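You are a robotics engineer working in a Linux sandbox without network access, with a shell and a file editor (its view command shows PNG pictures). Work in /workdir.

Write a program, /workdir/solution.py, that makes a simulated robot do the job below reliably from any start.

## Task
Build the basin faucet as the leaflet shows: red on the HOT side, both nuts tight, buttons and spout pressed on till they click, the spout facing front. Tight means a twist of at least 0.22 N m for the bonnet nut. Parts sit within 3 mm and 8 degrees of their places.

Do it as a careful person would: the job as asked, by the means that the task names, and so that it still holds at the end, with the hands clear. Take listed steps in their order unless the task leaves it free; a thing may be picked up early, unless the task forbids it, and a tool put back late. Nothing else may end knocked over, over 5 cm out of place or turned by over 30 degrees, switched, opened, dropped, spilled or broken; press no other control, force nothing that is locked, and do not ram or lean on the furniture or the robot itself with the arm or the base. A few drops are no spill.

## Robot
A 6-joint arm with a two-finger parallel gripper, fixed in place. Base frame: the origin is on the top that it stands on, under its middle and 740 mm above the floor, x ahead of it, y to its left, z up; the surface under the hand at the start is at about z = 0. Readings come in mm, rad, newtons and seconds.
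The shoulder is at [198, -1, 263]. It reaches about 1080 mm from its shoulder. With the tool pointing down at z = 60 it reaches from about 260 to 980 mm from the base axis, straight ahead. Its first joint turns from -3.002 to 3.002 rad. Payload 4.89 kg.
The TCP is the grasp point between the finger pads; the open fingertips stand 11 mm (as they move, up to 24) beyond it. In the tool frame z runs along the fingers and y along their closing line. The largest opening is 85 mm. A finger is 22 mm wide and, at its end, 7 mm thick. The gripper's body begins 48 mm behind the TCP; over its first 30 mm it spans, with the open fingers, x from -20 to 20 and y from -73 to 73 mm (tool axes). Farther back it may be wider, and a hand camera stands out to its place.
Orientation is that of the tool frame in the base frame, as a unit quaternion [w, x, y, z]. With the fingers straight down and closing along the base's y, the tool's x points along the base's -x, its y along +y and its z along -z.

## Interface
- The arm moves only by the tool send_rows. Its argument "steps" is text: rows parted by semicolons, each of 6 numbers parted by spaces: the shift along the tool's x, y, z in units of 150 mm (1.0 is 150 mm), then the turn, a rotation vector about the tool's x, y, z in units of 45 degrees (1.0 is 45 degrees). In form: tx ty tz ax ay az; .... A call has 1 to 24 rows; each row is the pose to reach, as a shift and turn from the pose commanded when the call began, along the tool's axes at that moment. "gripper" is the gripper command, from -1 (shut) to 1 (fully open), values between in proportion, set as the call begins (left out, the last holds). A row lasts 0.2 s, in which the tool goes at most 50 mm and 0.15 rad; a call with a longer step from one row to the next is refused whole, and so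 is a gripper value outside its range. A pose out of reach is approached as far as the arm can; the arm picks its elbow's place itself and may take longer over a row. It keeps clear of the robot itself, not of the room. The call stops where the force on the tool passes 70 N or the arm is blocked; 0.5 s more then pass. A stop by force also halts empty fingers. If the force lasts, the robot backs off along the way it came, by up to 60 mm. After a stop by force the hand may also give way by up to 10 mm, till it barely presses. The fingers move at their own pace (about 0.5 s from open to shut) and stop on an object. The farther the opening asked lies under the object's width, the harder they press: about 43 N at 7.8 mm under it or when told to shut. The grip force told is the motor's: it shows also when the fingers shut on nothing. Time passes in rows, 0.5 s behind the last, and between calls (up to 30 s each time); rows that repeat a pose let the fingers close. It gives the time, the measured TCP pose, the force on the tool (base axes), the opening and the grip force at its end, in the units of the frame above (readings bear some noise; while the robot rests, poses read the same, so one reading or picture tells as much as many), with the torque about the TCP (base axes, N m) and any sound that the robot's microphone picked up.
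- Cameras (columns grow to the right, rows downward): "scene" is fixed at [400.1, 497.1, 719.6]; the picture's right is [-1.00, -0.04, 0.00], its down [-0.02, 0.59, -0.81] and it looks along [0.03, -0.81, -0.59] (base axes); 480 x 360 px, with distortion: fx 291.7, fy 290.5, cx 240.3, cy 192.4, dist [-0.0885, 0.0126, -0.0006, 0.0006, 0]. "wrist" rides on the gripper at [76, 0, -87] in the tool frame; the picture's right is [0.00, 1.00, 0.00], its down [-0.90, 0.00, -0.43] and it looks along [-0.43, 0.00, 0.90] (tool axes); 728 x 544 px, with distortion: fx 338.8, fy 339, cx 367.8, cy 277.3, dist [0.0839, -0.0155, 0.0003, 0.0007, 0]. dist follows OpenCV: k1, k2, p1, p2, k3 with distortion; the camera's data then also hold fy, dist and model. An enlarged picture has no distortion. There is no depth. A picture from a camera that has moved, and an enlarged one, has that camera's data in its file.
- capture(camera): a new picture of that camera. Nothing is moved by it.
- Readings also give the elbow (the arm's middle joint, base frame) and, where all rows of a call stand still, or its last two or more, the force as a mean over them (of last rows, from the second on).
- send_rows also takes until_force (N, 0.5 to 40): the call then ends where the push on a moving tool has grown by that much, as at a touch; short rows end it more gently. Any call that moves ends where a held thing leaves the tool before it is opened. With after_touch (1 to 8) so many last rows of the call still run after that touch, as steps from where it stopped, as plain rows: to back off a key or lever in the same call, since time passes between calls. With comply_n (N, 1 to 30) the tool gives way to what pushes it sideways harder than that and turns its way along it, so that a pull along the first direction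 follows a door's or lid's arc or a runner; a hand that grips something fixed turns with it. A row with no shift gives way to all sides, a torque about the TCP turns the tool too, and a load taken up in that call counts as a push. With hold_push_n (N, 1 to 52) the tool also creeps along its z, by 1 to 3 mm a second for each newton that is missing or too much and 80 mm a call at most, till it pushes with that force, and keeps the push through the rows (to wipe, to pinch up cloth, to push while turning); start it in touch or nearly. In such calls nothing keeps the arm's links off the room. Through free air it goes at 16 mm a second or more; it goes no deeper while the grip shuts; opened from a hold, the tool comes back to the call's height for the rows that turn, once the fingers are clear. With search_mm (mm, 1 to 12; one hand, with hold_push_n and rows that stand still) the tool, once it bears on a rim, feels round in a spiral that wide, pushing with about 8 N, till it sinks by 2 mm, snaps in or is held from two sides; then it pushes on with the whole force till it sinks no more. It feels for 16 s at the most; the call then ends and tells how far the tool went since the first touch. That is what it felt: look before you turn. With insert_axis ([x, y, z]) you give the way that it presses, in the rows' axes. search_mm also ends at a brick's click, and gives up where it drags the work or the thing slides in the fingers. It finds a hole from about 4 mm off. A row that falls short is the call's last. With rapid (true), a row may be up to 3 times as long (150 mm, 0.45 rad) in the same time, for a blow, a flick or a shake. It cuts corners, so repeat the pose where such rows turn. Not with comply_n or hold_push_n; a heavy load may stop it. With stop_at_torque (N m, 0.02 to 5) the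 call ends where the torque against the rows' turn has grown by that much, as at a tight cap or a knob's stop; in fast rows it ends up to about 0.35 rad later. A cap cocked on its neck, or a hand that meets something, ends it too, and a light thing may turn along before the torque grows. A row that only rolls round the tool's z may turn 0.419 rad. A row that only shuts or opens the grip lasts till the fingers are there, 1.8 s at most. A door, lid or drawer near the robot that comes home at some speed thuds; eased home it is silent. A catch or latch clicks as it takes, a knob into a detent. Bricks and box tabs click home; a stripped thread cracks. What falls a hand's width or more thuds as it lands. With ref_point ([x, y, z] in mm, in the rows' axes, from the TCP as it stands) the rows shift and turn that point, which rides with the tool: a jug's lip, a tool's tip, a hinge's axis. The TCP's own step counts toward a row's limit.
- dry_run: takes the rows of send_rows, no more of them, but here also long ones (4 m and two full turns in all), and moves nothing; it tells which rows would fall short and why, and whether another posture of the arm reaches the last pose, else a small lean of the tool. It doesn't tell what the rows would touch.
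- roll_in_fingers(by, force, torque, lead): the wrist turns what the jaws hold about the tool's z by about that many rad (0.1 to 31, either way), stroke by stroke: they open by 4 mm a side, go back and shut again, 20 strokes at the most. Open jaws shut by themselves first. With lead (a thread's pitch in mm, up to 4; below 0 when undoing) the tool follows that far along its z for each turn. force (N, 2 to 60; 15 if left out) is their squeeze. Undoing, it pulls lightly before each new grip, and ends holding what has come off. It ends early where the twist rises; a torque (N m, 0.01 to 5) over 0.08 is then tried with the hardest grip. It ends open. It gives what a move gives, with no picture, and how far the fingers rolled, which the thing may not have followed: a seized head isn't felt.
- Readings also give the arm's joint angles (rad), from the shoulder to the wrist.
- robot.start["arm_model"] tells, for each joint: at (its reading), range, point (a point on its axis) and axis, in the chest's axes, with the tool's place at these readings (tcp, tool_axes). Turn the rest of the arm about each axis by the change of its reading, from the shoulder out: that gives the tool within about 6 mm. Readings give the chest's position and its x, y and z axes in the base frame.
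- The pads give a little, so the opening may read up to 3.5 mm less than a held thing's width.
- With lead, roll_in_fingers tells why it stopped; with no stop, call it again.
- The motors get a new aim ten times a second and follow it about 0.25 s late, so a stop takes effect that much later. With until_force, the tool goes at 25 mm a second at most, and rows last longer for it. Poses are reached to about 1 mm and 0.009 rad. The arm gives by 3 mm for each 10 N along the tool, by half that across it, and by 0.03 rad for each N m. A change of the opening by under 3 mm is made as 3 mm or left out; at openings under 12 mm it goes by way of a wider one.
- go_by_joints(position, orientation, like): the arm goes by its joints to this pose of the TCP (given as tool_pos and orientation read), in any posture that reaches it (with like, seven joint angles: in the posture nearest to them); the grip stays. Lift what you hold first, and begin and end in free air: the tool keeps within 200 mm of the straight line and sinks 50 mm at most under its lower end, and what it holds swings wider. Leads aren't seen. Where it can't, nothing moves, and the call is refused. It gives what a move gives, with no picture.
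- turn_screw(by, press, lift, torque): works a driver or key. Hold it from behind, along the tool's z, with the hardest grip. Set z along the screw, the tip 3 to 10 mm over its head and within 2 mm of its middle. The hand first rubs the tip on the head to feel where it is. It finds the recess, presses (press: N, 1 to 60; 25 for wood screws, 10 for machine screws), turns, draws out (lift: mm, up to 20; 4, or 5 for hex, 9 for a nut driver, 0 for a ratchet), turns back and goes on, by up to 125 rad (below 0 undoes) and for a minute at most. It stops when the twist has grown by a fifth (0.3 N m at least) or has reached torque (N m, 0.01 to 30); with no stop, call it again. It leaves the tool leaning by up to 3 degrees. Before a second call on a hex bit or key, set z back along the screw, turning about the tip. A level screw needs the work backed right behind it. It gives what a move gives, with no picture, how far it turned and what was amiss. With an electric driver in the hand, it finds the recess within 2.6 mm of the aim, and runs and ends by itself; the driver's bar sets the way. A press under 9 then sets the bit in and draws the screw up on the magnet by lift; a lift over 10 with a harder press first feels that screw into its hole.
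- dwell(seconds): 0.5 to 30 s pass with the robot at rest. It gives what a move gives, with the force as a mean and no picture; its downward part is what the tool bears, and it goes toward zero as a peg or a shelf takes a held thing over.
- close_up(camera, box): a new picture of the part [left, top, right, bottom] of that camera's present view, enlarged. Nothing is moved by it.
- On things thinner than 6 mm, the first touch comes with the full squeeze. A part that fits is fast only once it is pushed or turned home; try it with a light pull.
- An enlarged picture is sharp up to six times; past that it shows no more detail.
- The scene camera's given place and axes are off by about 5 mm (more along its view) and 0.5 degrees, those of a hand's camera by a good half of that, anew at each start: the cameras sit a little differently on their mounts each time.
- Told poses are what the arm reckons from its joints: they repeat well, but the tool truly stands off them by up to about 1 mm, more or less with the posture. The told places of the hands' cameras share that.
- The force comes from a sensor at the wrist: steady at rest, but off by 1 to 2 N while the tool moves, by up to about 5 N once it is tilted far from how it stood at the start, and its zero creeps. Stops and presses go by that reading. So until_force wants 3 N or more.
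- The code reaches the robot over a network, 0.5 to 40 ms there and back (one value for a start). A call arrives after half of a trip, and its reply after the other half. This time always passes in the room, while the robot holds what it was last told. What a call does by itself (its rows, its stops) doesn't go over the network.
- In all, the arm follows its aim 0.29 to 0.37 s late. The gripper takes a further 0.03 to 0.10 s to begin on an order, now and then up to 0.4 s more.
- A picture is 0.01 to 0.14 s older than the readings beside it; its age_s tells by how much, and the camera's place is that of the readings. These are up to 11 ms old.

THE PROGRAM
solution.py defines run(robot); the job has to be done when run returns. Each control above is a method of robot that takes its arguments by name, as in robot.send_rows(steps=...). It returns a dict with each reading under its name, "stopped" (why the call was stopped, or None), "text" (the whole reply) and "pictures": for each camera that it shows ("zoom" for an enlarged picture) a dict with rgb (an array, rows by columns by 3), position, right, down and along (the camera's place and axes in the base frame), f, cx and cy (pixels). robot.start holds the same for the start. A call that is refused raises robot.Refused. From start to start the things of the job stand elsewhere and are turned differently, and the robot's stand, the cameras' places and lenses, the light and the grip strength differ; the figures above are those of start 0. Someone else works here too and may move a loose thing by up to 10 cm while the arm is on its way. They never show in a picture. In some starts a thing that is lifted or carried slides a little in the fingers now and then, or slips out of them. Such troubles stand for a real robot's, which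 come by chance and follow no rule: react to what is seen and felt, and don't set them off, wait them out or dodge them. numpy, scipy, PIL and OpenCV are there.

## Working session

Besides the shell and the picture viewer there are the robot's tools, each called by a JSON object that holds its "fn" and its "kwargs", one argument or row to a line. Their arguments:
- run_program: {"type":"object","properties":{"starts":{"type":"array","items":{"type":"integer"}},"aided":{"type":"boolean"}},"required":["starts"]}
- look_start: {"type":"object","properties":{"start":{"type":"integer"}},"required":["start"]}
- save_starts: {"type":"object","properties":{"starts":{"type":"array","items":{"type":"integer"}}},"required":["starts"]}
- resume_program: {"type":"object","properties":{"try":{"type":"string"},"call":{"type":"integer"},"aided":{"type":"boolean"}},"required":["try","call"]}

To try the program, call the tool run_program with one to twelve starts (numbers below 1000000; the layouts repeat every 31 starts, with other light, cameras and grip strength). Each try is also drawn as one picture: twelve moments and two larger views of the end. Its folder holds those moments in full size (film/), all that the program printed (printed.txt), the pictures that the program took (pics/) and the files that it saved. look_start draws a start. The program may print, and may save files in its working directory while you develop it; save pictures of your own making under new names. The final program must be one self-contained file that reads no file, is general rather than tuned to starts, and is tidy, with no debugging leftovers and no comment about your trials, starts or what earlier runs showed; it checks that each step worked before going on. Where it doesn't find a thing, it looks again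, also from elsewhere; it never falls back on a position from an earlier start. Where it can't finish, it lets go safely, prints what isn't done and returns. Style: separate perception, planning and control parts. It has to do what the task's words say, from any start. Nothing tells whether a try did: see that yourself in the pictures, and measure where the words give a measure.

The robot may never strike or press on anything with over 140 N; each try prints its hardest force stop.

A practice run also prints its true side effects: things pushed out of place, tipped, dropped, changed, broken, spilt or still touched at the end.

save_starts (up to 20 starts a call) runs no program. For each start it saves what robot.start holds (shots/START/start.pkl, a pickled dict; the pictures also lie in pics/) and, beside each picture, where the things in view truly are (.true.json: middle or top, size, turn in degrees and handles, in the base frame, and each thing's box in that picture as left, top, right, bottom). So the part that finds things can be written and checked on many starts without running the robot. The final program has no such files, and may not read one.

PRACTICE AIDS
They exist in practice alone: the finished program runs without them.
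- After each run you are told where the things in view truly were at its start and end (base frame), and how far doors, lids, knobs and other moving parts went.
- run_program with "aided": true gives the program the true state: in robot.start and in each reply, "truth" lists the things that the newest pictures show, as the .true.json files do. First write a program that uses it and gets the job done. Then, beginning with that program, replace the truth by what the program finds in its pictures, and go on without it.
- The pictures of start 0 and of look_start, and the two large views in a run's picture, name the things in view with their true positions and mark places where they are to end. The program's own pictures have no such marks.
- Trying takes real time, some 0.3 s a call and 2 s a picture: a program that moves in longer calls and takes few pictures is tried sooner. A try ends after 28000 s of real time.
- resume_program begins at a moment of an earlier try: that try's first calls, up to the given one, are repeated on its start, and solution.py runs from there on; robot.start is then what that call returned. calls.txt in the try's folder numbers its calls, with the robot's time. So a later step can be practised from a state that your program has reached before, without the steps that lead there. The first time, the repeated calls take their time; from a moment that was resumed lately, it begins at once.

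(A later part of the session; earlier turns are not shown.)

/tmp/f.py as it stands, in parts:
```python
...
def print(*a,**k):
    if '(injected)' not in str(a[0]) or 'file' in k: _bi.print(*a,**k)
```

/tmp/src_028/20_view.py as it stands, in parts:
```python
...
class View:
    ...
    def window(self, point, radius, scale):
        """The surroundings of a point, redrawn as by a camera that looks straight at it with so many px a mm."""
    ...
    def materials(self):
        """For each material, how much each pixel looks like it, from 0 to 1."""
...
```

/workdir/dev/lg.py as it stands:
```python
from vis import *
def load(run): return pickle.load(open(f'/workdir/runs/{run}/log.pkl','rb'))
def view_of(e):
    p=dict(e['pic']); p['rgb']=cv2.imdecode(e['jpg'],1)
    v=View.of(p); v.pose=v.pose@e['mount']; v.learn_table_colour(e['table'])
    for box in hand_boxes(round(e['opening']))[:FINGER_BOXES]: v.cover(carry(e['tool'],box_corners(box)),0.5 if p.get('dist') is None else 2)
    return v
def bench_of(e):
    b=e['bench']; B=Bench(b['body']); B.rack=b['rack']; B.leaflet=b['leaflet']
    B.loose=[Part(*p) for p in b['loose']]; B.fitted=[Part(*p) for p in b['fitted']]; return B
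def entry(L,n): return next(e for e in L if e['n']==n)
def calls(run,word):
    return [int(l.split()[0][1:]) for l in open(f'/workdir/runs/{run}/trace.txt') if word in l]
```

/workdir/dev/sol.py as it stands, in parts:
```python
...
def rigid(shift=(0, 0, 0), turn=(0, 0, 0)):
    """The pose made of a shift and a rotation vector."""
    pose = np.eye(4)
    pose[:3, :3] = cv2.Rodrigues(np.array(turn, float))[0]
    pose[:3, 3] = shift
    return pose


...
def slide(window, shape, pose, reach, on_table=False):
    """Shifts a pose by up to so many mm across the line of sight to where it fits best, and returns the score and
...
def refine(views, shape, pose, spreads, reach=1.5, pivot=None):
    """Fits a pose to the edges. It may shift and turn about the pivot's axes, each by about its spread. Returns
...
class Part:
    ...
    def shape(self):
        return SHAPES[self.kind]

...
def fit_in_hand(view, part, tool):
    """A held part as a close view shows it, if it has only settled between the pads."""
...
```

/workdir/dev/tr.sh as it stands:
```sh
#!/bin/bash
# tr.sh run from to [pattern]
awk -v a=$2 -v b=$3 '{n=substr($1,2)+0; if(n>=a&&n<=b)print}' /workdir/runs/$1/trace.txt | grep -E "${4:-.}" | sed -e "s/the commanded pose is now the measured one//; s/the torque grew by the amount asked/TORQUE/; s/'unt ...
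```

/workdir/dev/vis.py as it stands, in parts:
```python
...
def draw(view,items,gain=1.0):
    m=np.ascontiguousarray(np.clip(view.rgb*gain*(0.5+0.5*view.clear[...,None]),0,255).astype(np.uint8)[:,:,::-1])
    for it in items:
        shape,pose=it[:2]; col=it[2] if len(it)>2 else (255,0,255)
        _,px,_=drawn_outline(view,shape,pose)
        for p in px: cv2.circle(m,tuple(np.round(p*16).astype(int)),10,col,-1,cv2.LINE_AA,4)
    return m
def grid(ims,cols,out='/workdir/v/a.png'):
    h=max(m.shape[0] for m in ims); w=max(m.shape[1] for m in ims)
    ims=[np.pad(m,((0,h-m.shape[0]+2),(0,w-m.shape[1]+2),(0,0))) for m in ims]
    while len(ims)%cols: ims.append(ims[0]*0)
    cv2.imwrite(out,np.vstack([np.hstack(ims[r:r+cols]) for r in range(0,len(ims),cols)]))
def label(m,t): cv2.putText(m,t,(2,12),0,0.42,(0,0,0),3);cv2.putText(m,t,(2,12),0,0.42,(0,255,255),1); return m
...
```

```bash
cd /workdir && cat src/25_fit.py src/40_parts.py
```

```text
# =====================================================================================================================
# Perception: fitting models to pictures
# =====================================================================================================================

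FINE_SCALE = 6.0


def drawn_outline(view, shape, pose):
    """The outline points that show, in the shape's frame, with their pixels and the outline's normals there."""
    points, tangents = shape.outline(carry(inverse(pose), view.eye))
    pixels = view.project(carry(pose, points))
    along = unit(view.project(carry(pose, points + 0.1 * tangents)) - pixels)
    return points, pixels, along[:, ::-1] * [1, -1]


def patches(image, pixels, reach):
    """The squares of an image round these pixels."""
    size = 2 * reach + 1
    squares = np.lib.stride_tricks.sliding_window_view(np.pad(image, size), (size, size))
    columns, rows = (np.clip(pixels.round().astype(int) + size - reach, 0, np.array(squares.shape[1::-1]) - 1)).T
    return squares[rows, columns]


def halo(window, shape, pose):
    """Pixels of a band just outside the shape's silhouette."""
    scale = window.scale_at(carry(pose, shape.middle))
    outside = np.ones(window.clear.shape, np.uint8)
    columns, rows = np.clip(window.project(carry(pose, shape.skin[0])).round().astype(int), 0, np.array(outside.shape[::-1]) - 1).T
    outside[rows, columns] = 0
    distance = cv2.distanceTransform(outside, cv2.DIST_L2, 3) / scale
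    pixels = np.argwhere((distance > 2.5) & (distance < 5))[:, ::-1]
    return pixels[::max(1, len(pixels) // 120)]


def likeness(window, shape, pose, reach, on_table):
    """How well edges and colours match the shape, for each shift of its image by up to so many pixels."""
    _, pixels, normals = drawn_outline(window, shape, pose)
    directions = np.round(np.arctan2(normals[:, 1], normals[:, 0]) / np.pi * DIRECTIONS).astype(int) % DIRECTIONS
    edges = sum(patches(window.edges[k], pixels[directions == k], reach).sum(0) for k in set(directions))
    edges = edges / np.maximum(patches(window.clear, pixels, reach).sum(0), 0.6 * len(normals))
    points, areas, materials = shape.face(carry(inverse(pose), window.eye))
    pixels, colours, weight = window.project(carry(pose, points)), 1.0, 1e-6
    for material in set(materials) - {"any"}:
        chosen = materials == material
        right, seen = (np.tensordot(areas[chosen], patches(image, pixels[chosen], reach), 1)
                       for image in (window.materials[material] * window.clear, window.clear))
        share = np.sqrt(areas[chosen].sum())
        colours, weight = colours * ((right + 0.5) / (seen + 1.0)) ** (share / 50), weight + share / 50
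    scores = edges * colours ** (1 / weight)
    if on_table:
        strange = (1 - window.materials["table"]) * window.clear
        scores *= (1 - patches(strange, halo(window, shape, pose), reach).mean(0)) ** 1.5
    return scores


def slide(window, shape, pose, reach, on_table=False):
    """Shifts a pose by up to so many mm across the line of sight to where it fits best, and returns the score and
    that pose, at its former height."""
    middle = carry(pose, shape.middle)
    span = max(1, round(reach * window.scale_at(middle)))
    scores = likeness(window, shape, pose, span, on_table)
    row, column = np.unravel_index(scores.argmax(), scores.shape)
    spot = window.on_level(window.project(middle) + [column - span, row - span], middle[2])[0]
    return float(scores.max()), shifted(pose, spot - middle)


@dataclass
class Matches:
    """Outline points of a shape and the edges found for them in one view."""
    view: View
    points: np.ndarray
    pixels: np.ndarray
    normals: np.ndarray
    weights: np.ndarray
    scale: float

    def misses(self, pose, camera=None):
        return ((self.view.project(carry(pose, self.points), camera) - self.pixels) * self.normals).sum(1) / self.scale


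def match_edges(view, shape, pose, reach):
    points, pixels, normals = drawn_outline(view, shape, pose)
    scale = view.scale_at(carry(pose, shape.middle))
    shown = view.shows(carry(pose, points)) if len(points) else np.zeros(0, bool)
    points, pixels, normals = points[shown], pixels[shown], normals[shown]
    if not len(points):
        return Matches(view, points, pixels, normals, np.zeros(0), scale)
    span = max(2.0, reach * scale)
    steps = np.arange(-round(2 * span) - 2, round(2 * span) + 3) / 2
    across = pixels[:, None] + steps[:, None] * normals[:, None]
    colours = sum(sample(view.smooth, across + side * normals[:, None, ::-1] * [1, -1]) for side in (-1.5, 0, 1.5)) / 3
    change = colours[:, 2:] - colours[:, :-2]
    slope = np.linalg.norm(change - 0.3 * change.mean(2, keepdims=True), axis=2) / (colours.mean((1, 2))[:, None] + 25)
    before, here, after = slope[:, :-2], slope[:, 1:-1], slope[:, 2:]
    merit = np.sqrt(here) * np.exp(-0.7 * (steps[2:-2] / span) ** 2) * (here >= before) * (here > after)
    best = np.arange(len(points)), merit.argmax(1)
    offset = steps[2:-2][best[1]] + np.clip(
        0.25 * (after[best] - before[best]) / (2 * here[best] - before[best] - after[best] + 1e-9), -0.25, 0.25)
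    weights = ramp(here[best], 0.008, 0.04) * (merit[best] > 0)
    return Matches(view, points, pixels + offset[:, None] * normals, normals, weights, scale)


def robust_fit(misses, weights, spreads, tolerance):
    """Gauss-Newton from zero for parameters that are expected within these spreads; outliers lose their weight."""
    scaled, nudges = np.zeros(len(spreads)), 1e-4 * np.eye(len(spreads))
    miss = misses(scaled)
    slopes = np.column_stack([(misses(nudge * spreads) - miss) / 1e-4 for nudge in nudges])
    for _ in range(6):
        trust = weights / (1 + (miss / tolerance) ** 2) ** 2 / (3 * tolerance) ** 2
        scaled -= np.linalg.solve(slopes.T @ (trust[:, None] * slopes) + np.eye(len(spreads)),
                                  slopes.T @ (trust * miss) + scaled)
        miss = misses(scaled * spreads)
    return scaled * spreads


def refine(views, shape, pose, spreads, reach=1.5, pivot=None):
    """Fits a pose to the edges. It may shift and turn about the pivot's axes, each by about its spread. Returns
    the share of the outline that was found, and the pose."""
    pivot = rigid(carry(pose, shape.middle)) if pivot is None else pivot
    spreads = np.array(spreads, float)
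    for step in (reach, reach, reach / 2, min(reach / 3, 0.5), 0.35):
        matches = [match_edges(view, shape, pose, step) for view in views]
        weights = np.concatenate([found.weights for found in matches])
        if weights.sum() < 5:
            return 0.0, pose
        local = inverse(pivot) @ pose

        def moved(change):
            return pivot @ rigid(change[:3], change[3:]) @ local

        def misses(change):
            return np.concatenate([found.misses(moved(change)) for found in matches])

        change = robust_fit(misses, weights, spreads, 0.4 * step)
        pose = moved(change)
    close = max(0.25, 0.7 / min(found.scale for found in matches))
    return float((weights * (np.abs(misses(change)) < close)).mean()), pose


def adjust_camera(views, body):
    """Fits the body's pose together with a correction of the hand camera's mounting to views from several sides."""
    mount = np.eye(4)
    singles = []
    for view in views:
        middle = carry(body, BODY.middle)
        rough = max((slide(view.window(middle, 110, 1.3), BODY, body @ rigid(turn=angle * Z), 16)
                     for angle in np.radians([-4, -2, 0, 2, 4])), key=lambda found: found[0])[1]
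        singles.append(refine([view], BODY, rough, (3, 3, 5, 0.01, 0.01, 0.03), 2.0)[1])
    spreads = np.array([4, 4, 4, 0.01, 0.01, 0.01, 10, 10, 0.5, 0.002, 0.002, 0.05])
    for reach, tolerance in ((0.6, 5.0), (0.6, 0.4), (0.5, 0.25)):
        matches = [match_edges(view, BODY, single, reach) for view, single in zip(views, singles)]

        def misses(change):
            pose = body @ rigid(change[6:9], change[9:])
            return np.concatenate([found.misses(pose, found.view.pose @ mount @ rigid(change[:3], change[3:6]))
                                   for found in matches])

        change = robust_fit(misses, np.concatenate([found.weights for found in matches]), spreads, tolerance)
        error = float(np.median(np.abs(misses(change))))
        mount, body = mount @ rigid(change[:3], change[3:6]), body @ rigid(change[6:9], change[9:])
    return error, mount, body


def reading_offset(tools, views):
    """The level shift that brings the tool's readings in line with the camera's, from views at several rolls."""
    terms = np.vstack([np.column_stack([tool[:3, :3], X, Y]) for tool in tools])
    arms = np.concatenate([view.eye - tool[:3, 3] for tool, view in zip(tools, views)])
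    return np.r_[np.linalg.lstsq(terms, arms, rcond=None)[0][3:], 0]


# =====================================================================================================================
# Perception: finding the parts
# =====================================================================================================================

SIGNATURES = {"red": ("red cartridge", "red button"), "blue": ("blue cartridge", "blue button"),
              "white": ("cover", "handle"), "brass": ("nut",), "rubber": ("seal",)}
SURE_SCORE, LEAST_SCORE = 0.6, 0.35


@dataclass(eq=False)
class Part:
    kind: str
    pose: np.ndarray
    score: float = 1.0

    @property
    def shape(self):
        return SHAPES[self.kind]

    @property
    def is_lying_chrome(self):
        return self.kind in CORES and self.lean > 0.9

    @property
    def look(self):
        """The shape that pictures show of it."""
        return CORES[self.kind] if self.is_lying_chrome else self.shape

    @property
    def middle(self):
        return carry(self.pose, self.shape.middle)

    @property
    def hull(self):
        return carry(self.pose, self.shape.hull)

    @property
    def lean(self):
        return angle_between(self.pose[:3, 2], Z)


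@cache
def resting_poses(kind, upright):
    """The poses in which a part can rest at the origin of a level surface: standing, or else in any other way."""
    turns = np.radians(np.arange(0, 90, 10)) if kind == "handle" else [0.0]
    if upright:
        return [rigid(turn=angle * Z) for angle in turns]
    poses = []
    for lean in np.radians(TOPPLED_LEANS[kind]):
        pose = rigid(turn=lean * X)
        pose = shifted(pose, -carry(pose, SHAPES[kind].skin[0])[:, 2].min() * Z)
        poses += [rigid(turn=angle * Z) @ pose for angle in (ANY_SPIN if lean < 3 and kind not in RACKED else turns)]
    return poses


def spots_of(view, material):
    """Pixels in the middle of small patches of a material."""
    patch = cv2.GaussianBlur(view.materials[material] * (1 - view.materials["table"]) * view.clear, (0, 0), 1.0)
    mask = cv2.morphologyEx((patch > 0.35).astype(np.uint8), cv2.MORPH_CLOSE, np.ones((5, 5), np.uint8))
    count, labels, stats, middles = cv2.connectedComponentsWithStats(mask)
    spots = []
    for label in range(1, count):
        scale = view.scale_at(view.on_level(middles[label], 10)[0])
        length = stats[label, 2:4].max() / scale
        if stats[label, cv2.CC_STAT_AREA] > max(12, 30 * scale ** 2) and length < 140:
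            pixels = np.argwhere(labels == label)[:, ::-1].astype(np.float32)
            pieces = int(np.ceil(length / 70))
            spots += list(cv2.kmeans(pixels, pieces, None, (cv2.TERM_CRITERIA_MAX_ITER, 10, 0), 1,
                                     cv2.KMEANS_PP_CENTERS)[2])
    return spots


def best_part(view, pixel, kinds, floor):
    """The part on a surface of this height that explains the picture best round this pixel."""
    point = view.on_level(pixel, floor + 15)[0]
    window = view.window(point, 78, np.clip(1.4 * view.scale_at(point), 1.2, 2.0))
    found = []
    for upright in (True, False):
        for kind in kinds:
            shape, rough = SHAPES[kind], []
            for pose in resting_poses(kind, upright):
                middle = carry(pose, shape.middle)
                start = shifted(pose, view.on_level(pixel, floor + middle[2])[0] - middle)
                rough.append(slide(window, shape, start, 16, floor == 0))
            for _, pose in sorted(rough, key=lambda fit: -fit[0])[:2]:
                pose = refine([window], shape, pose, (2, 2, 0.01, 1e-4, 1e-4, 0.1), 2.5)[1]
                score = slide(window, shape, pose, 0.5, floor == 0)[0]
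                found.append(Part(kind, pose, score if upright else 0.9 * score))
        if any(part.score > SURE_SCORE for part in found):
            break
    return max(found, key=by_score)


def by_score(part):
    return part.score


def distinct(parts):
    """Drops the parts that would lie inside a likelier one."""
    kept = []
    for part in sorted(parts, key=by_score, reverse=True):
        if all(np.linalg.norm((part.middle - other.middle)[:2]) > 17 for other in kept):
            kept.append(part)
    return kept


def parts_in(view, kinds, inside, floor=0.0):
    """The parts of these kinds that a view shows on a level surface, at places which pass this test."""
    found = []
    for material, signed in SIGNATURES.items():
        wanted = [kind for kind in signed if kind in kinds]
        for pixel in spots_of(view, material) if wanted else ():
            if inside(view.on_level(pixel, floor + 10)[0]) and not any(covers(view, part, pixel) for part in found):
                found.append(best_part(view, pixel, wanted, floor))
    return distinct([part for part in found if part.score > LEAST_SCORE])


def streak(kind, pose, eye):
    """Points within the bright core of a lying spout or rod as seen from the eye, and points just off the part."""
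    radii = SPINES[kind][:, 3:]
    points = carry(pose, SPINES[kind][:, :3]) + 0.35 * radii * Z
    along = unit(np.gradient(points, axis=0))
    aside = unit(np.cross(along, eye - points))
    ends = [points[[0, -1]] + beyond * along[[0, -1]] * [[-1], [1]] for beyond in (5, 6, 7)]
    return (np.vstack([points + share * radii * aside for share in (-0.45, 0.45)]),
            np.vstack([points + side * (radii + 1.5) * aside for side in (-1, 1)] + ends))


def lying_chrome(view, kind, middle, radius):
    """The likeliest place of the spout or the rod, lying about level round a place."""
    overhead, found = Overhead([view], middle, radius, 1.5), []
    allowed = (overhead.layer("white", 10) > 0.7) & ~overhead.near("white", 10, 14, 0.7)
    for pose in resting_poses(kind, False):
        pose = shifted(pose, -carry(pose, (0, 0, 108)) * [1, 1, 0])
        inside, outside = (points * [1, 1, 0] + 10 * Z for points in streak(kind, pose, 1e4 * Z))
        pattern = (("white", inside), ("-white", outside))
        for score, place in overhead.find(pattern, np.radians(np.arange(0, 360, 2.5)), allowed):
            found.append(Part(kind, place @ pose, score ** 2))
    return max(found, key=by_score, default=None)


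def trace_core(views, part, spreads):
    """A lying spout or rod, shifted and turned by about these spreads to where it runs along its bright core."""
    windows, pivot = [view.window(part.middle, part.shape.radius + 30, 1.5) for view in views], rigid(part.middle)

    def moved(change):
        return pivot @ rigid(*(change * spreads).reshape(2, 3)) @ inverse(pivot) @ part.pose

    def agreement(change, brights):
        shares = []
        for window, bright in zip(windows, brights):
            inside, outside = (sample(bright, window.project(points[None])).mean()
                               for points in streak(part.kind, moved(change), window.eye))
            shares.append(inside * (1 - outside))
        return np.mean(shares)

    change = np.zeros(6)
    for blur in (7, 3, 1):
        brights = [cv2.GaussianBlur(0.4 + (window.materials["white"] - 0.4) * window.clear, (0, 0), blur) for window in windows]
        change = minimize(lambda trial: 0.003 * trial @ trial - agreement(trial, brights), change, method="Nelder-Mead",
                          options={"initial_simplex": change + 0.1 * blur * np.vstack([np.zeros(6), np.eye(6)]),
                                   "xatol": 0.02, "fatol": 1e-3}).x
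    return Part(part.kind, moved(change), float(agreement(change, brights)))


def covers(view, part, pixel):
    hull = cv2.convexHull(view.project(carry(part.pose, part.shape.skin[0][::5])).astype(np.float32))
    return part.score > 0.45 and cv2.pointPolygonTest(hull, tuple(map(float, pixel)), True) > -2


def has_gone(view, part):
    """Whether the view shows bare table where the part was."""
    points = carry(part.pose, part.look.face(carry(inverse(part.pose), view.eye))[0])
    points = points[view.shows(points)]
    return len(points) > 60 and sample(view.materials["table"], view.project(points[None])).mean() > 0.75


def part_on_rack(views, kind, rack):
    """The spout or the rod at its place on the rack, turned and leaning as the views show it."""
    shape, pose = SHAPES[kind], rack @ rigid(RACKED[kind])
    views = [view for view in views if view.shows(carry(pose, shape.hull)).mean() > 0.3]
    if kind == "spout":
        windows = [view.window(carry(pose, 90 * Z), 130, 1.2) for view in views]
        pose = max((pose @ rigid(turn=angle * Z) @ rigid(turn=0.04 * Y) for angle in np.radians(np.arange(0, 360, 6))),
                   key=lambda pose: sum(slide(window, shape, pose, 3)[0] for window in windows))
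    score = 0.0
    for reach in (5, 2) if views else ():
        score, pose = refine(views, shape, pose, (2, 2, 0.3, 0.05, 0.05, 0.1 if kind == "spout" else 1e-4), reach, pose)
    return Part(kind, pose, score)


def spin_spread(part):
    """How freely a fit may turn a part about the vertical; a round one that stands shows no such turn."""
    return 0.1 if part.kind in ("handle", "spout") or 0.5 < part.lean < 2.6 else 1e-4


def pinpoint(view, part):
    """The part as a close view shows it, shifted on its level from where it is expected."""
    if part.is_lying_chrome:
        return trace_core([view], part, np.array([4, 4, 0, 0, 0, 0.04]))
    rough = slide(view.window(part.middle, part.shape.radius + 12, 2.5), part.shape, part.pose, 5)[1]
    score, pose = refine([view], part.shape, rough, (2, 2, 0.01, 1e-4, 1e-4, spin_spread(part) / 3))
    return Part(part.kind, pose, score)


def fit_freely(views, part):
    """The part as close views from several sides show it, however it leans. If it was taken to stand straight, a
    lean has to fit clearly better."""
    if part.is_lying_chrome:
        level_fit, free_fit = (trace_core(views, part, np.array([8, 8, 10 * free, 0.2 * free, 0.2 * free, 0.1]))
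                               for free in (0, 1))
        return free_fit if free_fit.score > level_fit.score + 0.04 else level_fit
    fits = []
    for lean, reaches in product((0.08, 1e-4) if part.lean < 0.01 else (0.08,), ((2,), (5, 2), (9, 5, 2))):
        pose = part.pose
        for reach in reaches:
            score, pose = refine(views, part.shape, pose, (3, 3, 2, lean, lean, spin_spread(part)), reach)
        fits.append((score - lean, Part(part.kind, pose, score)))
    return max(fits, key=lambda fit: fit[0])[1]


def fit_propped(views, part):
    """The part as close views from several sides show it, if it may be propped up in any way near its place."""
    shape, options = part.shape, []
    windows = [view.window(part.middle, shape.radius + 30, 1.2) for view in views]
    for lean, spin in product(np.radians(np.arange(15, 166, 25)), ANY_SPIN):
        pose = rigid(part.middle, spin * Z) @ rigid(turn=lean * Y) @ rigid(-shape.middle)
        scores, poses = zip(*(slide(window, shape, pose, 25) for window in windows))
        rays = unit([carry(slid, shape.middle) - view.eye for slid, view in zip(poses, views)])
        across = np.eye(3) - rays[:, :, None] * rays[:, None]
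        middle = np.linalg.solve(across.sum(0), sum(matrix @ view.eye for matrix, view in zip(across, views)))
        options.append(Part(part.kind, shifted(pose, middle - part.middle), sum(scores)))
    fits = [fit_freely(views, option) for option in sorted(options, key=by_score)[-3:]]
    return max((fit for fit in fits if -3 < fit.hull[:, 2].min() < 90), key=by_score, default=part)


def fit_in_hand(view, part, tool):
    """A held part as a close view shows it, if it has only settled between the pads."""
    shape = part.look
    spreads = (1.5, 0.7, 0.05, 0.003, 0.02 if shape.radius > 33 else 0.004, spin_spread(part) / 10)
    fits = [refine([view], shape, shifted(part.pose, aside * tool[:3, 0]), spreads, 1.2, tool @ rigid(15 * Z))
            for aside in (0, -1.5, 1.5)]
    score, pose = max(fits, key=lambda fit: fit[0])
    return Part(part.kind, pose, np.sqrt(score * slide(view.window(part.middle, shape.radius + 10, 2.5), shape, pose, 1)[0]))


def fit_slipped(view, part, tool):
    """A held part as a close view shows it, if it may have slid down or, less likely, swung between the pads."""
    pads, shape = tool @ rigid(15 * Z), part.look
    window = view.window(part.middle, shape.radius + 35, 2.5)

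    def rated(score, pose):
        return Part(part.kind, pose, score * (1 - 0.6 * angle_between(pose[:3, 2], part.pose[:3, 2])))

    swings = np.linspace(-0.48, 0.48, 9) * (0.4 if part.kind in RACKED else 1)
    swung = [pads @ rigid(turn=swing * Y) @ inverse(pads) @ part.pose for swing in swings]
    rough = [rated(*slide(window, shape, shifted(pose, -sink * Z), 3))
             for pose in swung for sink in np.arange(-3, min(shape.radius, SAG + 3), 3)]
    fits = []
    for guess in sorted(rough, key=by_score)[-5:]:
        score, pose = refine([view], shape, guess.pose, (1.0, 0.7, 1.5, 0.005, 0.06, spin_spread(part) / 10), 1.5, pads)
        fits.append(rated(np.sqrt(score * slide(window, shape, pose, 1)[0]), pose))
    return max(fits, key=by_score)


def way_up(view, part):
    """The part; a handle that lies flat is upside down if its upper face shows the countersink of its bore."""
    if part.kind != "handle" or 0.3 < part.lean < 2.8:
        return part
    ways = sorted((part.pose, part.pose @ rigid(HANDLE_HEIGHT * Z) @ UPSIDE_DOWN), key=lambda pose: pose[2, 3])
    rings = [[carry(ways[1], radius * level(angle)) for angle in np.arange(0, 6.2, 0.2)] for radius in (5.1, 7.5)]
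    inner, outer = np.log(sample(view.smooth, view.project(rings)).sum(2) + 1)
    return Part(part.kind, ways[int(np.median(np.abs(inner - outer)) > 0.055)], part.score)


def part_on_axis(views, kind, poses, most_rise):
    """A part that stands at one of these poses or up to so far above it, as the two best of these views show it."""
    shape = SHAPES[kind]
    middle = carry(poses[0], shape.middle + most_rise / 2 * Z)
    windows = [view.window(middle, shape.radius + most_rise / 2 + 6, 3.0) for view in views]
    poses = [shifted(pose, rise * Z) for pose in poses for rise in np.arange(0, most_rise + 1, 2)]
    likelihoods = np.array([[slide(window, shape, pose, 1)[0] for window in windows] for pose in poses])
    best = np.sort(likelihoods)[:, -2:].mean(1).argmax()
    chosen, pose = np.argsort(likelihoods[best])[-2:], poses[best]
    lean = 0.03 if kind == "spout" else 0.005
    spreads = (0.5, 0.5, 2, lean, lean, spin_spread(Part(kind, pose)))
    score, pose = refine([views[index] for index in chosen], shape, pose, spreads, 1.5, pose)
    return Part(kind, pose, np.sqrt(likelihoods[best, chosen].mean() * score))


def rod_in_guide(views, pose, most_rise):
    """The rod that leans in its guide at this pose or up to so far above it, going by where its knob is seen."""
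    middle, aside, votes = carry(pose, KNOB.middle), np.arange(-10, 10.1, 0.5), []
    places = (middle + lattice(aside, aside, np.arange(-1, most_rise, 0.5))).reshape(len(aside), -1, 3)
    for view in views:
        window = view.window(middle, 48, 3.0)
        scores = likeness(window, KNOB, pose, 100, False).astype(np.float32)
        votes.append(sample(scores, window.project(places) - window.project(middle) + 100).ravel())
    votes = np.sort(votes, 0)[-max(2, len(views) - 1):].mean(0)
    knob = places.reshape(-1, 3)[votes.argmax()]
    axis = unit(knob - carry(pose, 14 * Z))
    return Part("rod", frame(X, axis, knob - KNOB.middle[2] * axis), float(votes.max()))
```

```bash
cd /workdir && cat dev/vis.py; W=160 dev/tr.sh 039_start133 580 680 'fit_in_hand|check_load|SETBACK'
```

```text
import sys,pickle,time,json,glob; sys.path.insert(0,'/workdir/dev')
from sol import *
np.set_printoptions(suppress=True,linewidth=200,precision=3)
def toolpose(r):
    w,x,y,z=r['orientation']; return rigid(r['tool_pos'],Rotation.from_quat([x,y,z,w]).as_rotvec())
def draw(view,items,gain=1.0):
    m=np.ascontiguousarray(np.clip(view.rgb*gain*(0.5+0.5*view.clear[...,None]),0,255).astype(np.uint8)[:,:,::-1])
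    for it in items:
        shape,pose=it[:2]; col=it[2] if len(it)>2 else (255,0,255)
        _,px,_=drawn_outline(view,shape,pose)
        for p in px: cv2.circle(m,tuple(np.round(p*16).astype(int)),10,col,-1,cv2.LINE_AA,4)
    return m
def grid(ims,cols,out='/workdir/v/a.png'):
    h=max(m.shape[0] for m in ims); w=max(m.shape[1] for m in ims)
    ims=[np.pad(m,((0,h-m.shape[0]+2),(0,w-m.shape[1]+2),(0,0))) for m in ims]
    while len(ims)%cols: ims.append(ims[0]*0)
    cv2.imwrite(out,np.vstack([np.hstack(ims[r:r+cols]) for r in range(0,len(ims),cols)]))
def label(m,t): cv2.putText(m,t,(2,12),0,0.42,(0,0,0),3);cv2.putText(m,t,(2,12),0,0.42,(0,255,255),1); return m
DEF=np.array([-0.13,-0.26,4.9])
[595 1012s] fit_in_hand -> cover@[ 39.6 -240.3 0.1] lean0.1 q0.61 
[595 1012s] check_load 3.50 -> True 
[598 1018s] fit_in_hand -> cover@[ 51.9 0. 145.4] lean0.1 q0.31 
[598 1018s] check_load -> False 
[614 1041s] fit_in_hand -> cover@[ 40.1 -240.2 0.1] lean0.1 q0.64 
[614 1041s] check_load 3.50 -> True 
[617 1047s] fit_in_hand -> cover@[ 51.4 -0. 145. ] lean0.1 q0.31 
[617 1047s] check_load -> False 
[633 1071s] fit_in_hand -> cover@[ 39.9 -240.3 0.1] lean0.1 q0.61 
[633 1071s] check_load 3.50 -> True 
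[636 1077s] fit_in_hand -> cover@[ 52. -0. 145.3] lean0.0 q0.31 
[636 1077s] check_load -> False 
[652 1100s] fit_in_hand -> cover@[ 40.2 -240.9 0.2] lean0.1 q0.62 
[652 1100s] check_load 3.50 -> True 
[655 1106s] fit_in_hand -> cover@[ 51.6 -0.6 144.8] lean0.1 q0.32 
[655 1106s] check_load -> False 
[661 1119s] SETBACK the cover couldn't be taken in a way to fit it
[680 1150s] fit_in_hand -> cover@[ 40.2 -240.1 0.1] lean0.2 q0.74 
[680 1150s] check_load 3.50 -> True 
```

```bash
cd /workdir/dev && cat > t24.py <<'E'
from lg import *
L=load('039_start133'); ims=[]
for n in (557,560,579):
    e=entry(L,n); v=view_of(e); p=Part(e['load'][0],e['tool']@e['load'][1])
    s=fit_in_hand(v,p,e['tool']); shape=p.look
    sc,pose=refine([v],shape,p.pose,(1.5,.7,.05,.003,.004,1e-5),1.2,e['tool']@rigid(15*Z))
    w=v.window(p.middle,shape.radius+10,2.5)
    print(n,s.score,sc,slide(w,shape,pose,1)[0])
    ims.append(label(draw(v,[(shape,s.pose)]),str(n)))
    ims.append(cv2.cvtColor((v.materials['white']*255).astype(np.uint8),cv2.COLOR_GRAY2BGR))
grid([cv2.resize(m,None,fx=0.6,fy=0.6) for m in ims],2)
E
python3 t24.py; cat ../src/20_view.py
```

```text
557 0.6906310860822198 0.8315503001213074 0.5696229689362377
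560 0.28845723697410625 0.7235726714134216 0.11320980994089137
579 0.31353796391027333 0.7293726801872253 0.13478165207362214
# =====================================================================================================================
# Perception: pictures
# =====================================================================================================================

DIRECTIONS = 12


@dataclass
class View:
    """A picture with its camera. The pose's axes are the picture's right, its down and the line of sight."""
    rgb: np.ndarray
    pose: np.ndarray
    focal: np.ndarray
    centre: np.ndarray
    distortion: np.ndarray = None
    table_colour: np.ndarray = None
    clear: np.ndarray = None

    @classmethod
    def of(cls, picture):
        axes = Rotation.from_matrix(np.column_stack([picture["right"], picture["down"], picture["along"]]))
        return cls(np.asarray(picture["rgb"], np.float32), rigid(picture["position"], axes.as_rotvec()),
                   np.array([picture["f"], picture.get("fy", picture["f"])]), np.array([picture["cx"], picture["cy"]]),
                   picture.get("dist"), clear=np.ones(picture["rgb"].shape[:2], np.float32))

    @property
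    def eye(self):
        return self.pose[:3, 3]

    def project(self, points, camera=None):
        camera = self.pose if camera is None else camera
        local = (np.asarray(points, float) - camera[:3, 3]) @ camera[:3, :3]
        flat = local[..., :2] / np.maximum(local[..., 2:], 1e-3)
        if self.distortion is not None:
            k1, k2, p1, p2, k3 = self.distortion
            x, y = np.clip(flat[..., 0], -2, 2), np.clip(flat[..., 1], -2, 2)
            r2 = np.minimum(x * x + y * y, 2.4)
            flat = flat * (1 + r2 * (k1 + r2 * (k2 + r2 * k3)))[..., None] + np.stack(
                [2 * p1 * x * y + p2 * (r2 + 2 * x * x), 2 * p2 * x * y + p1 * (r2 + 2 * y * y)], -1)
        return np.clip(flat * self.focal + self.centre, -1e4, 1e4)

    def rays(self, pixels):
        pixels = np.asarray(pixels, float).reshape(-1, 2)
        flat = (pixels - self.centre) / self.focal
        if self.distortion is not None:
            flat = cv2.undistortPoints(flat[:, None], np.eye(3), np.asarray(self.distortion, float))[:, 0]
        return np.column_stack([flat, np.ones(len(flat))]) @ self.pose[:3, :3].T

    def on_level(self, pixels, height):
        """Where the rays of these pixels meet a level plane."""
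        rays = self.rays(pixels)
        return self.eye + rays * ((height - self.eye[2]) / np.minimum(rays[:, 2], -1e-3))[:, None]

    def scale_at(self, point):
        """Pixels for each mm."""
        return self.focal[0] / max((point - self.eye) @ self.pose[:3, 2], 1.0)

    def shows(self, points):
        pixels = self.project(np.reshape(points, (-1, 1, 3)))
        return sample(self.clear, pixels, cv2.BORDER_CONSTANT)[:, 0] > 0.9

    def cover(self, points, margin):
        """Marks the hull of these points, widened by so many mm, as not showing the work."""
        points = points[unit(points - self.eye) @ self.pose[:3, 2] > 0.3]
        if len(points) > 2:
            hull = cv2.convexHull(self.project(points).round().astype(np.int32))
            cv2.fillConvexPoly(self.clear, hull, 0)
            cv2.polylines(self.clear, [hull], True, 0, 1 + min(200, int(2 * margin * self.scale_at(points.mean(0)))))

    def speckle(self, points, margin):
        """Marks so many mm round each of these points as not showing the work."""
        points = points[unit(points - self.eye) @ self.pose[:3, 2] > 0.3]
        for point, pixel in zip(points, self.project(points).round().astype(int)):
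            cv2.circle(self.clear, tuple(map(int, pixel)), 1 + min(200, int(margin * self.scale_at(point))), 0, -1)

    def copy(self):
        return replace(self, clear=self.clear.copy())

    def window(self, point, radius, scale):
        """The surroundings of a point, redrawn as by a camera that looks straight at it with so many px a mm."""
        half = int(radius * scale)
        window = View(None, frame(self.pose[:3, 0], point - self.eye, self.eye),
                      np.full(2, scale * np.linalg.norm(point - self.eye)), np.full(2, float(half)),
                      table_colour=self.table_colour)
        grid = np.dstack(np.meshgrid(*[np.arange(2 * half + 1)] * 2))
        pixels = self.project(self.eye + window.rays(grid)).reshape(grid.shape)
        shrink = self.scale_at(point) / scale
        source = cv2.GaussianBlur(self.rgb, (0, 0), 0.4 * shrink) if shrink > 1.3 else self.rgb
        window.rgb = sample(source, pixels, cv2.BORDER_REPLICATE, cv2.INTER_CUBIC).clip(0, 255)
        window.clear = sample(self.clear, pixels, cv2.BORDER_CONSTANT)
        return window

    @cached_property
    def smooth(self):
        return cv2.GaussianBlur(self.rgb, (0, 0), 0.9)

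    @cached_property
    def colour(self):
        """For each pixel the logarithms of red over green, of blue over green, and of green."""
        red, green, blue = cv2.split(np.log(self.smooth + 8))
        return np.dstack([red - green, blue - green, green])

    def learn_table_colour(self, otherwise):
        colours = self.colour[::3, ::3].reshape(-1, 3)
        green = colours[(colours[:, 0] + colours[:, 1] < -0.16) & (colours[:, 0] < 0) & (np.abs(colours[:, 1] + 0.25) < 0.25)]
        self.table_colour = np.median(green, 0) if len(green) > 0.08 * len(colours) else otherwise

    @cached_property
    def materials(self):
        """For each material, how much each pixel looks like it, from 0 to 1."""
        warm, cool, light = cv2.split((self.colour - self.table_colour).astype(np.float32))
        table = ramp(warm, 0.17, 0.08) * ramp(np.abs(cool), 0.35, 0.2)
        neutral = ramp(warm, 0.05, 0.13) * ramp(warm, 0.5, 0.38) * ramp(cool, -0.12, 0.02)
        glint = ramp(self.smooth[..., 1], 205, 235)
        return {
            "any": np.ones_like(warm),
            "table": table,
            "wood": ramp(warm, 0.3, 0.42) * ramp(warm, 1.15, 0.95) * ramp(cool, 0.15, 0.03) * ramp(cool, -0.75, -0.55),
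            "red": ramp(warm, 0.6, 0.95) * ramp(cool, -0.55, -0.25),
            "blue": ramp(cool, 0.35, 0.55) * ramp(warm, 0.2, 0.05),
            "brass": np.maximum(ramp(cool, -0.2, -0.5), 0.8 * glint),
            "white": neutral * ramp(light, -0.7, -0.3),
            "chrome": np.maximum(0.6, neutral) * ramp(cool, -0.6, -0.35) * ramp(warm, 1.1, 0.8) * ramp(cool, 0.6, 0.4),
            "dark": ramp(light, -0.2, -0.8),
            "rubber": np.maximum(neutral, 0.4) * ramp(light, 0.0, -0.4) * ramp(warm, 0.6, 0.4) * ramp(np.abs(cool), 0.55, 0.35),
        }

    @cached_property
    def edges(self):
        """For each direction, how clearly each pixel lies on an edge that faces that way, from 0 to 1."""
        brightness = cv2.GaussianBlur(self.smooth.mean(2), (0, 0), 2)[..., None] + 25
        dx, dy = (cv2.Sobel(self.smooth, cv2.CV_32F, *order, scale=1 / 8) / brightness for order in ((1, 0), (0, 1)))
        dx, dy = (d - 0.5 * d.mean(2, keepdims=True) for d in (dx, dy))
        xx, xy, yy = (dx * dx).sum(2), (dx * dy).sum(2), (dy * dy).sum(2)
        facing = 0.5 * np.arctan2(2 * xy, xx - yy)
        strength = np.sqrt(np.hypot(xx - yy, 2 * xy))
        ridge = strength / (cv2.dilate(strength, np.ones((3, 3), np.uint8)) + 1e-6)
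        edge = ramp(strength, 0.006, 0.035) * ramp(ridge, 0.6, 0.9) * self.clear
        facings = [(edge * ramp(np.abs(wrap(facing - k * np.pi / DIRECTIONS, np.pi)), 0.5, 0.2)).astype(np.float32)
                   for k in range(DIRECTIONS)]
        return np.stack([np.max([share * cv2.dilate(lines, np.ones((size, size), np.uint8))
                                 for share, size in ((1.0, 1), (0.7, 3), (0.35, 5))], 0) for lines in facings])


def sample(image, pixels, border=cv2.BORDER_REPLICATE, interpolation=cv2.INTER_LINEAR):
    return cv2.remap(image, pixels.astype(np.float32), None, interpolation, borderMode=border)
```

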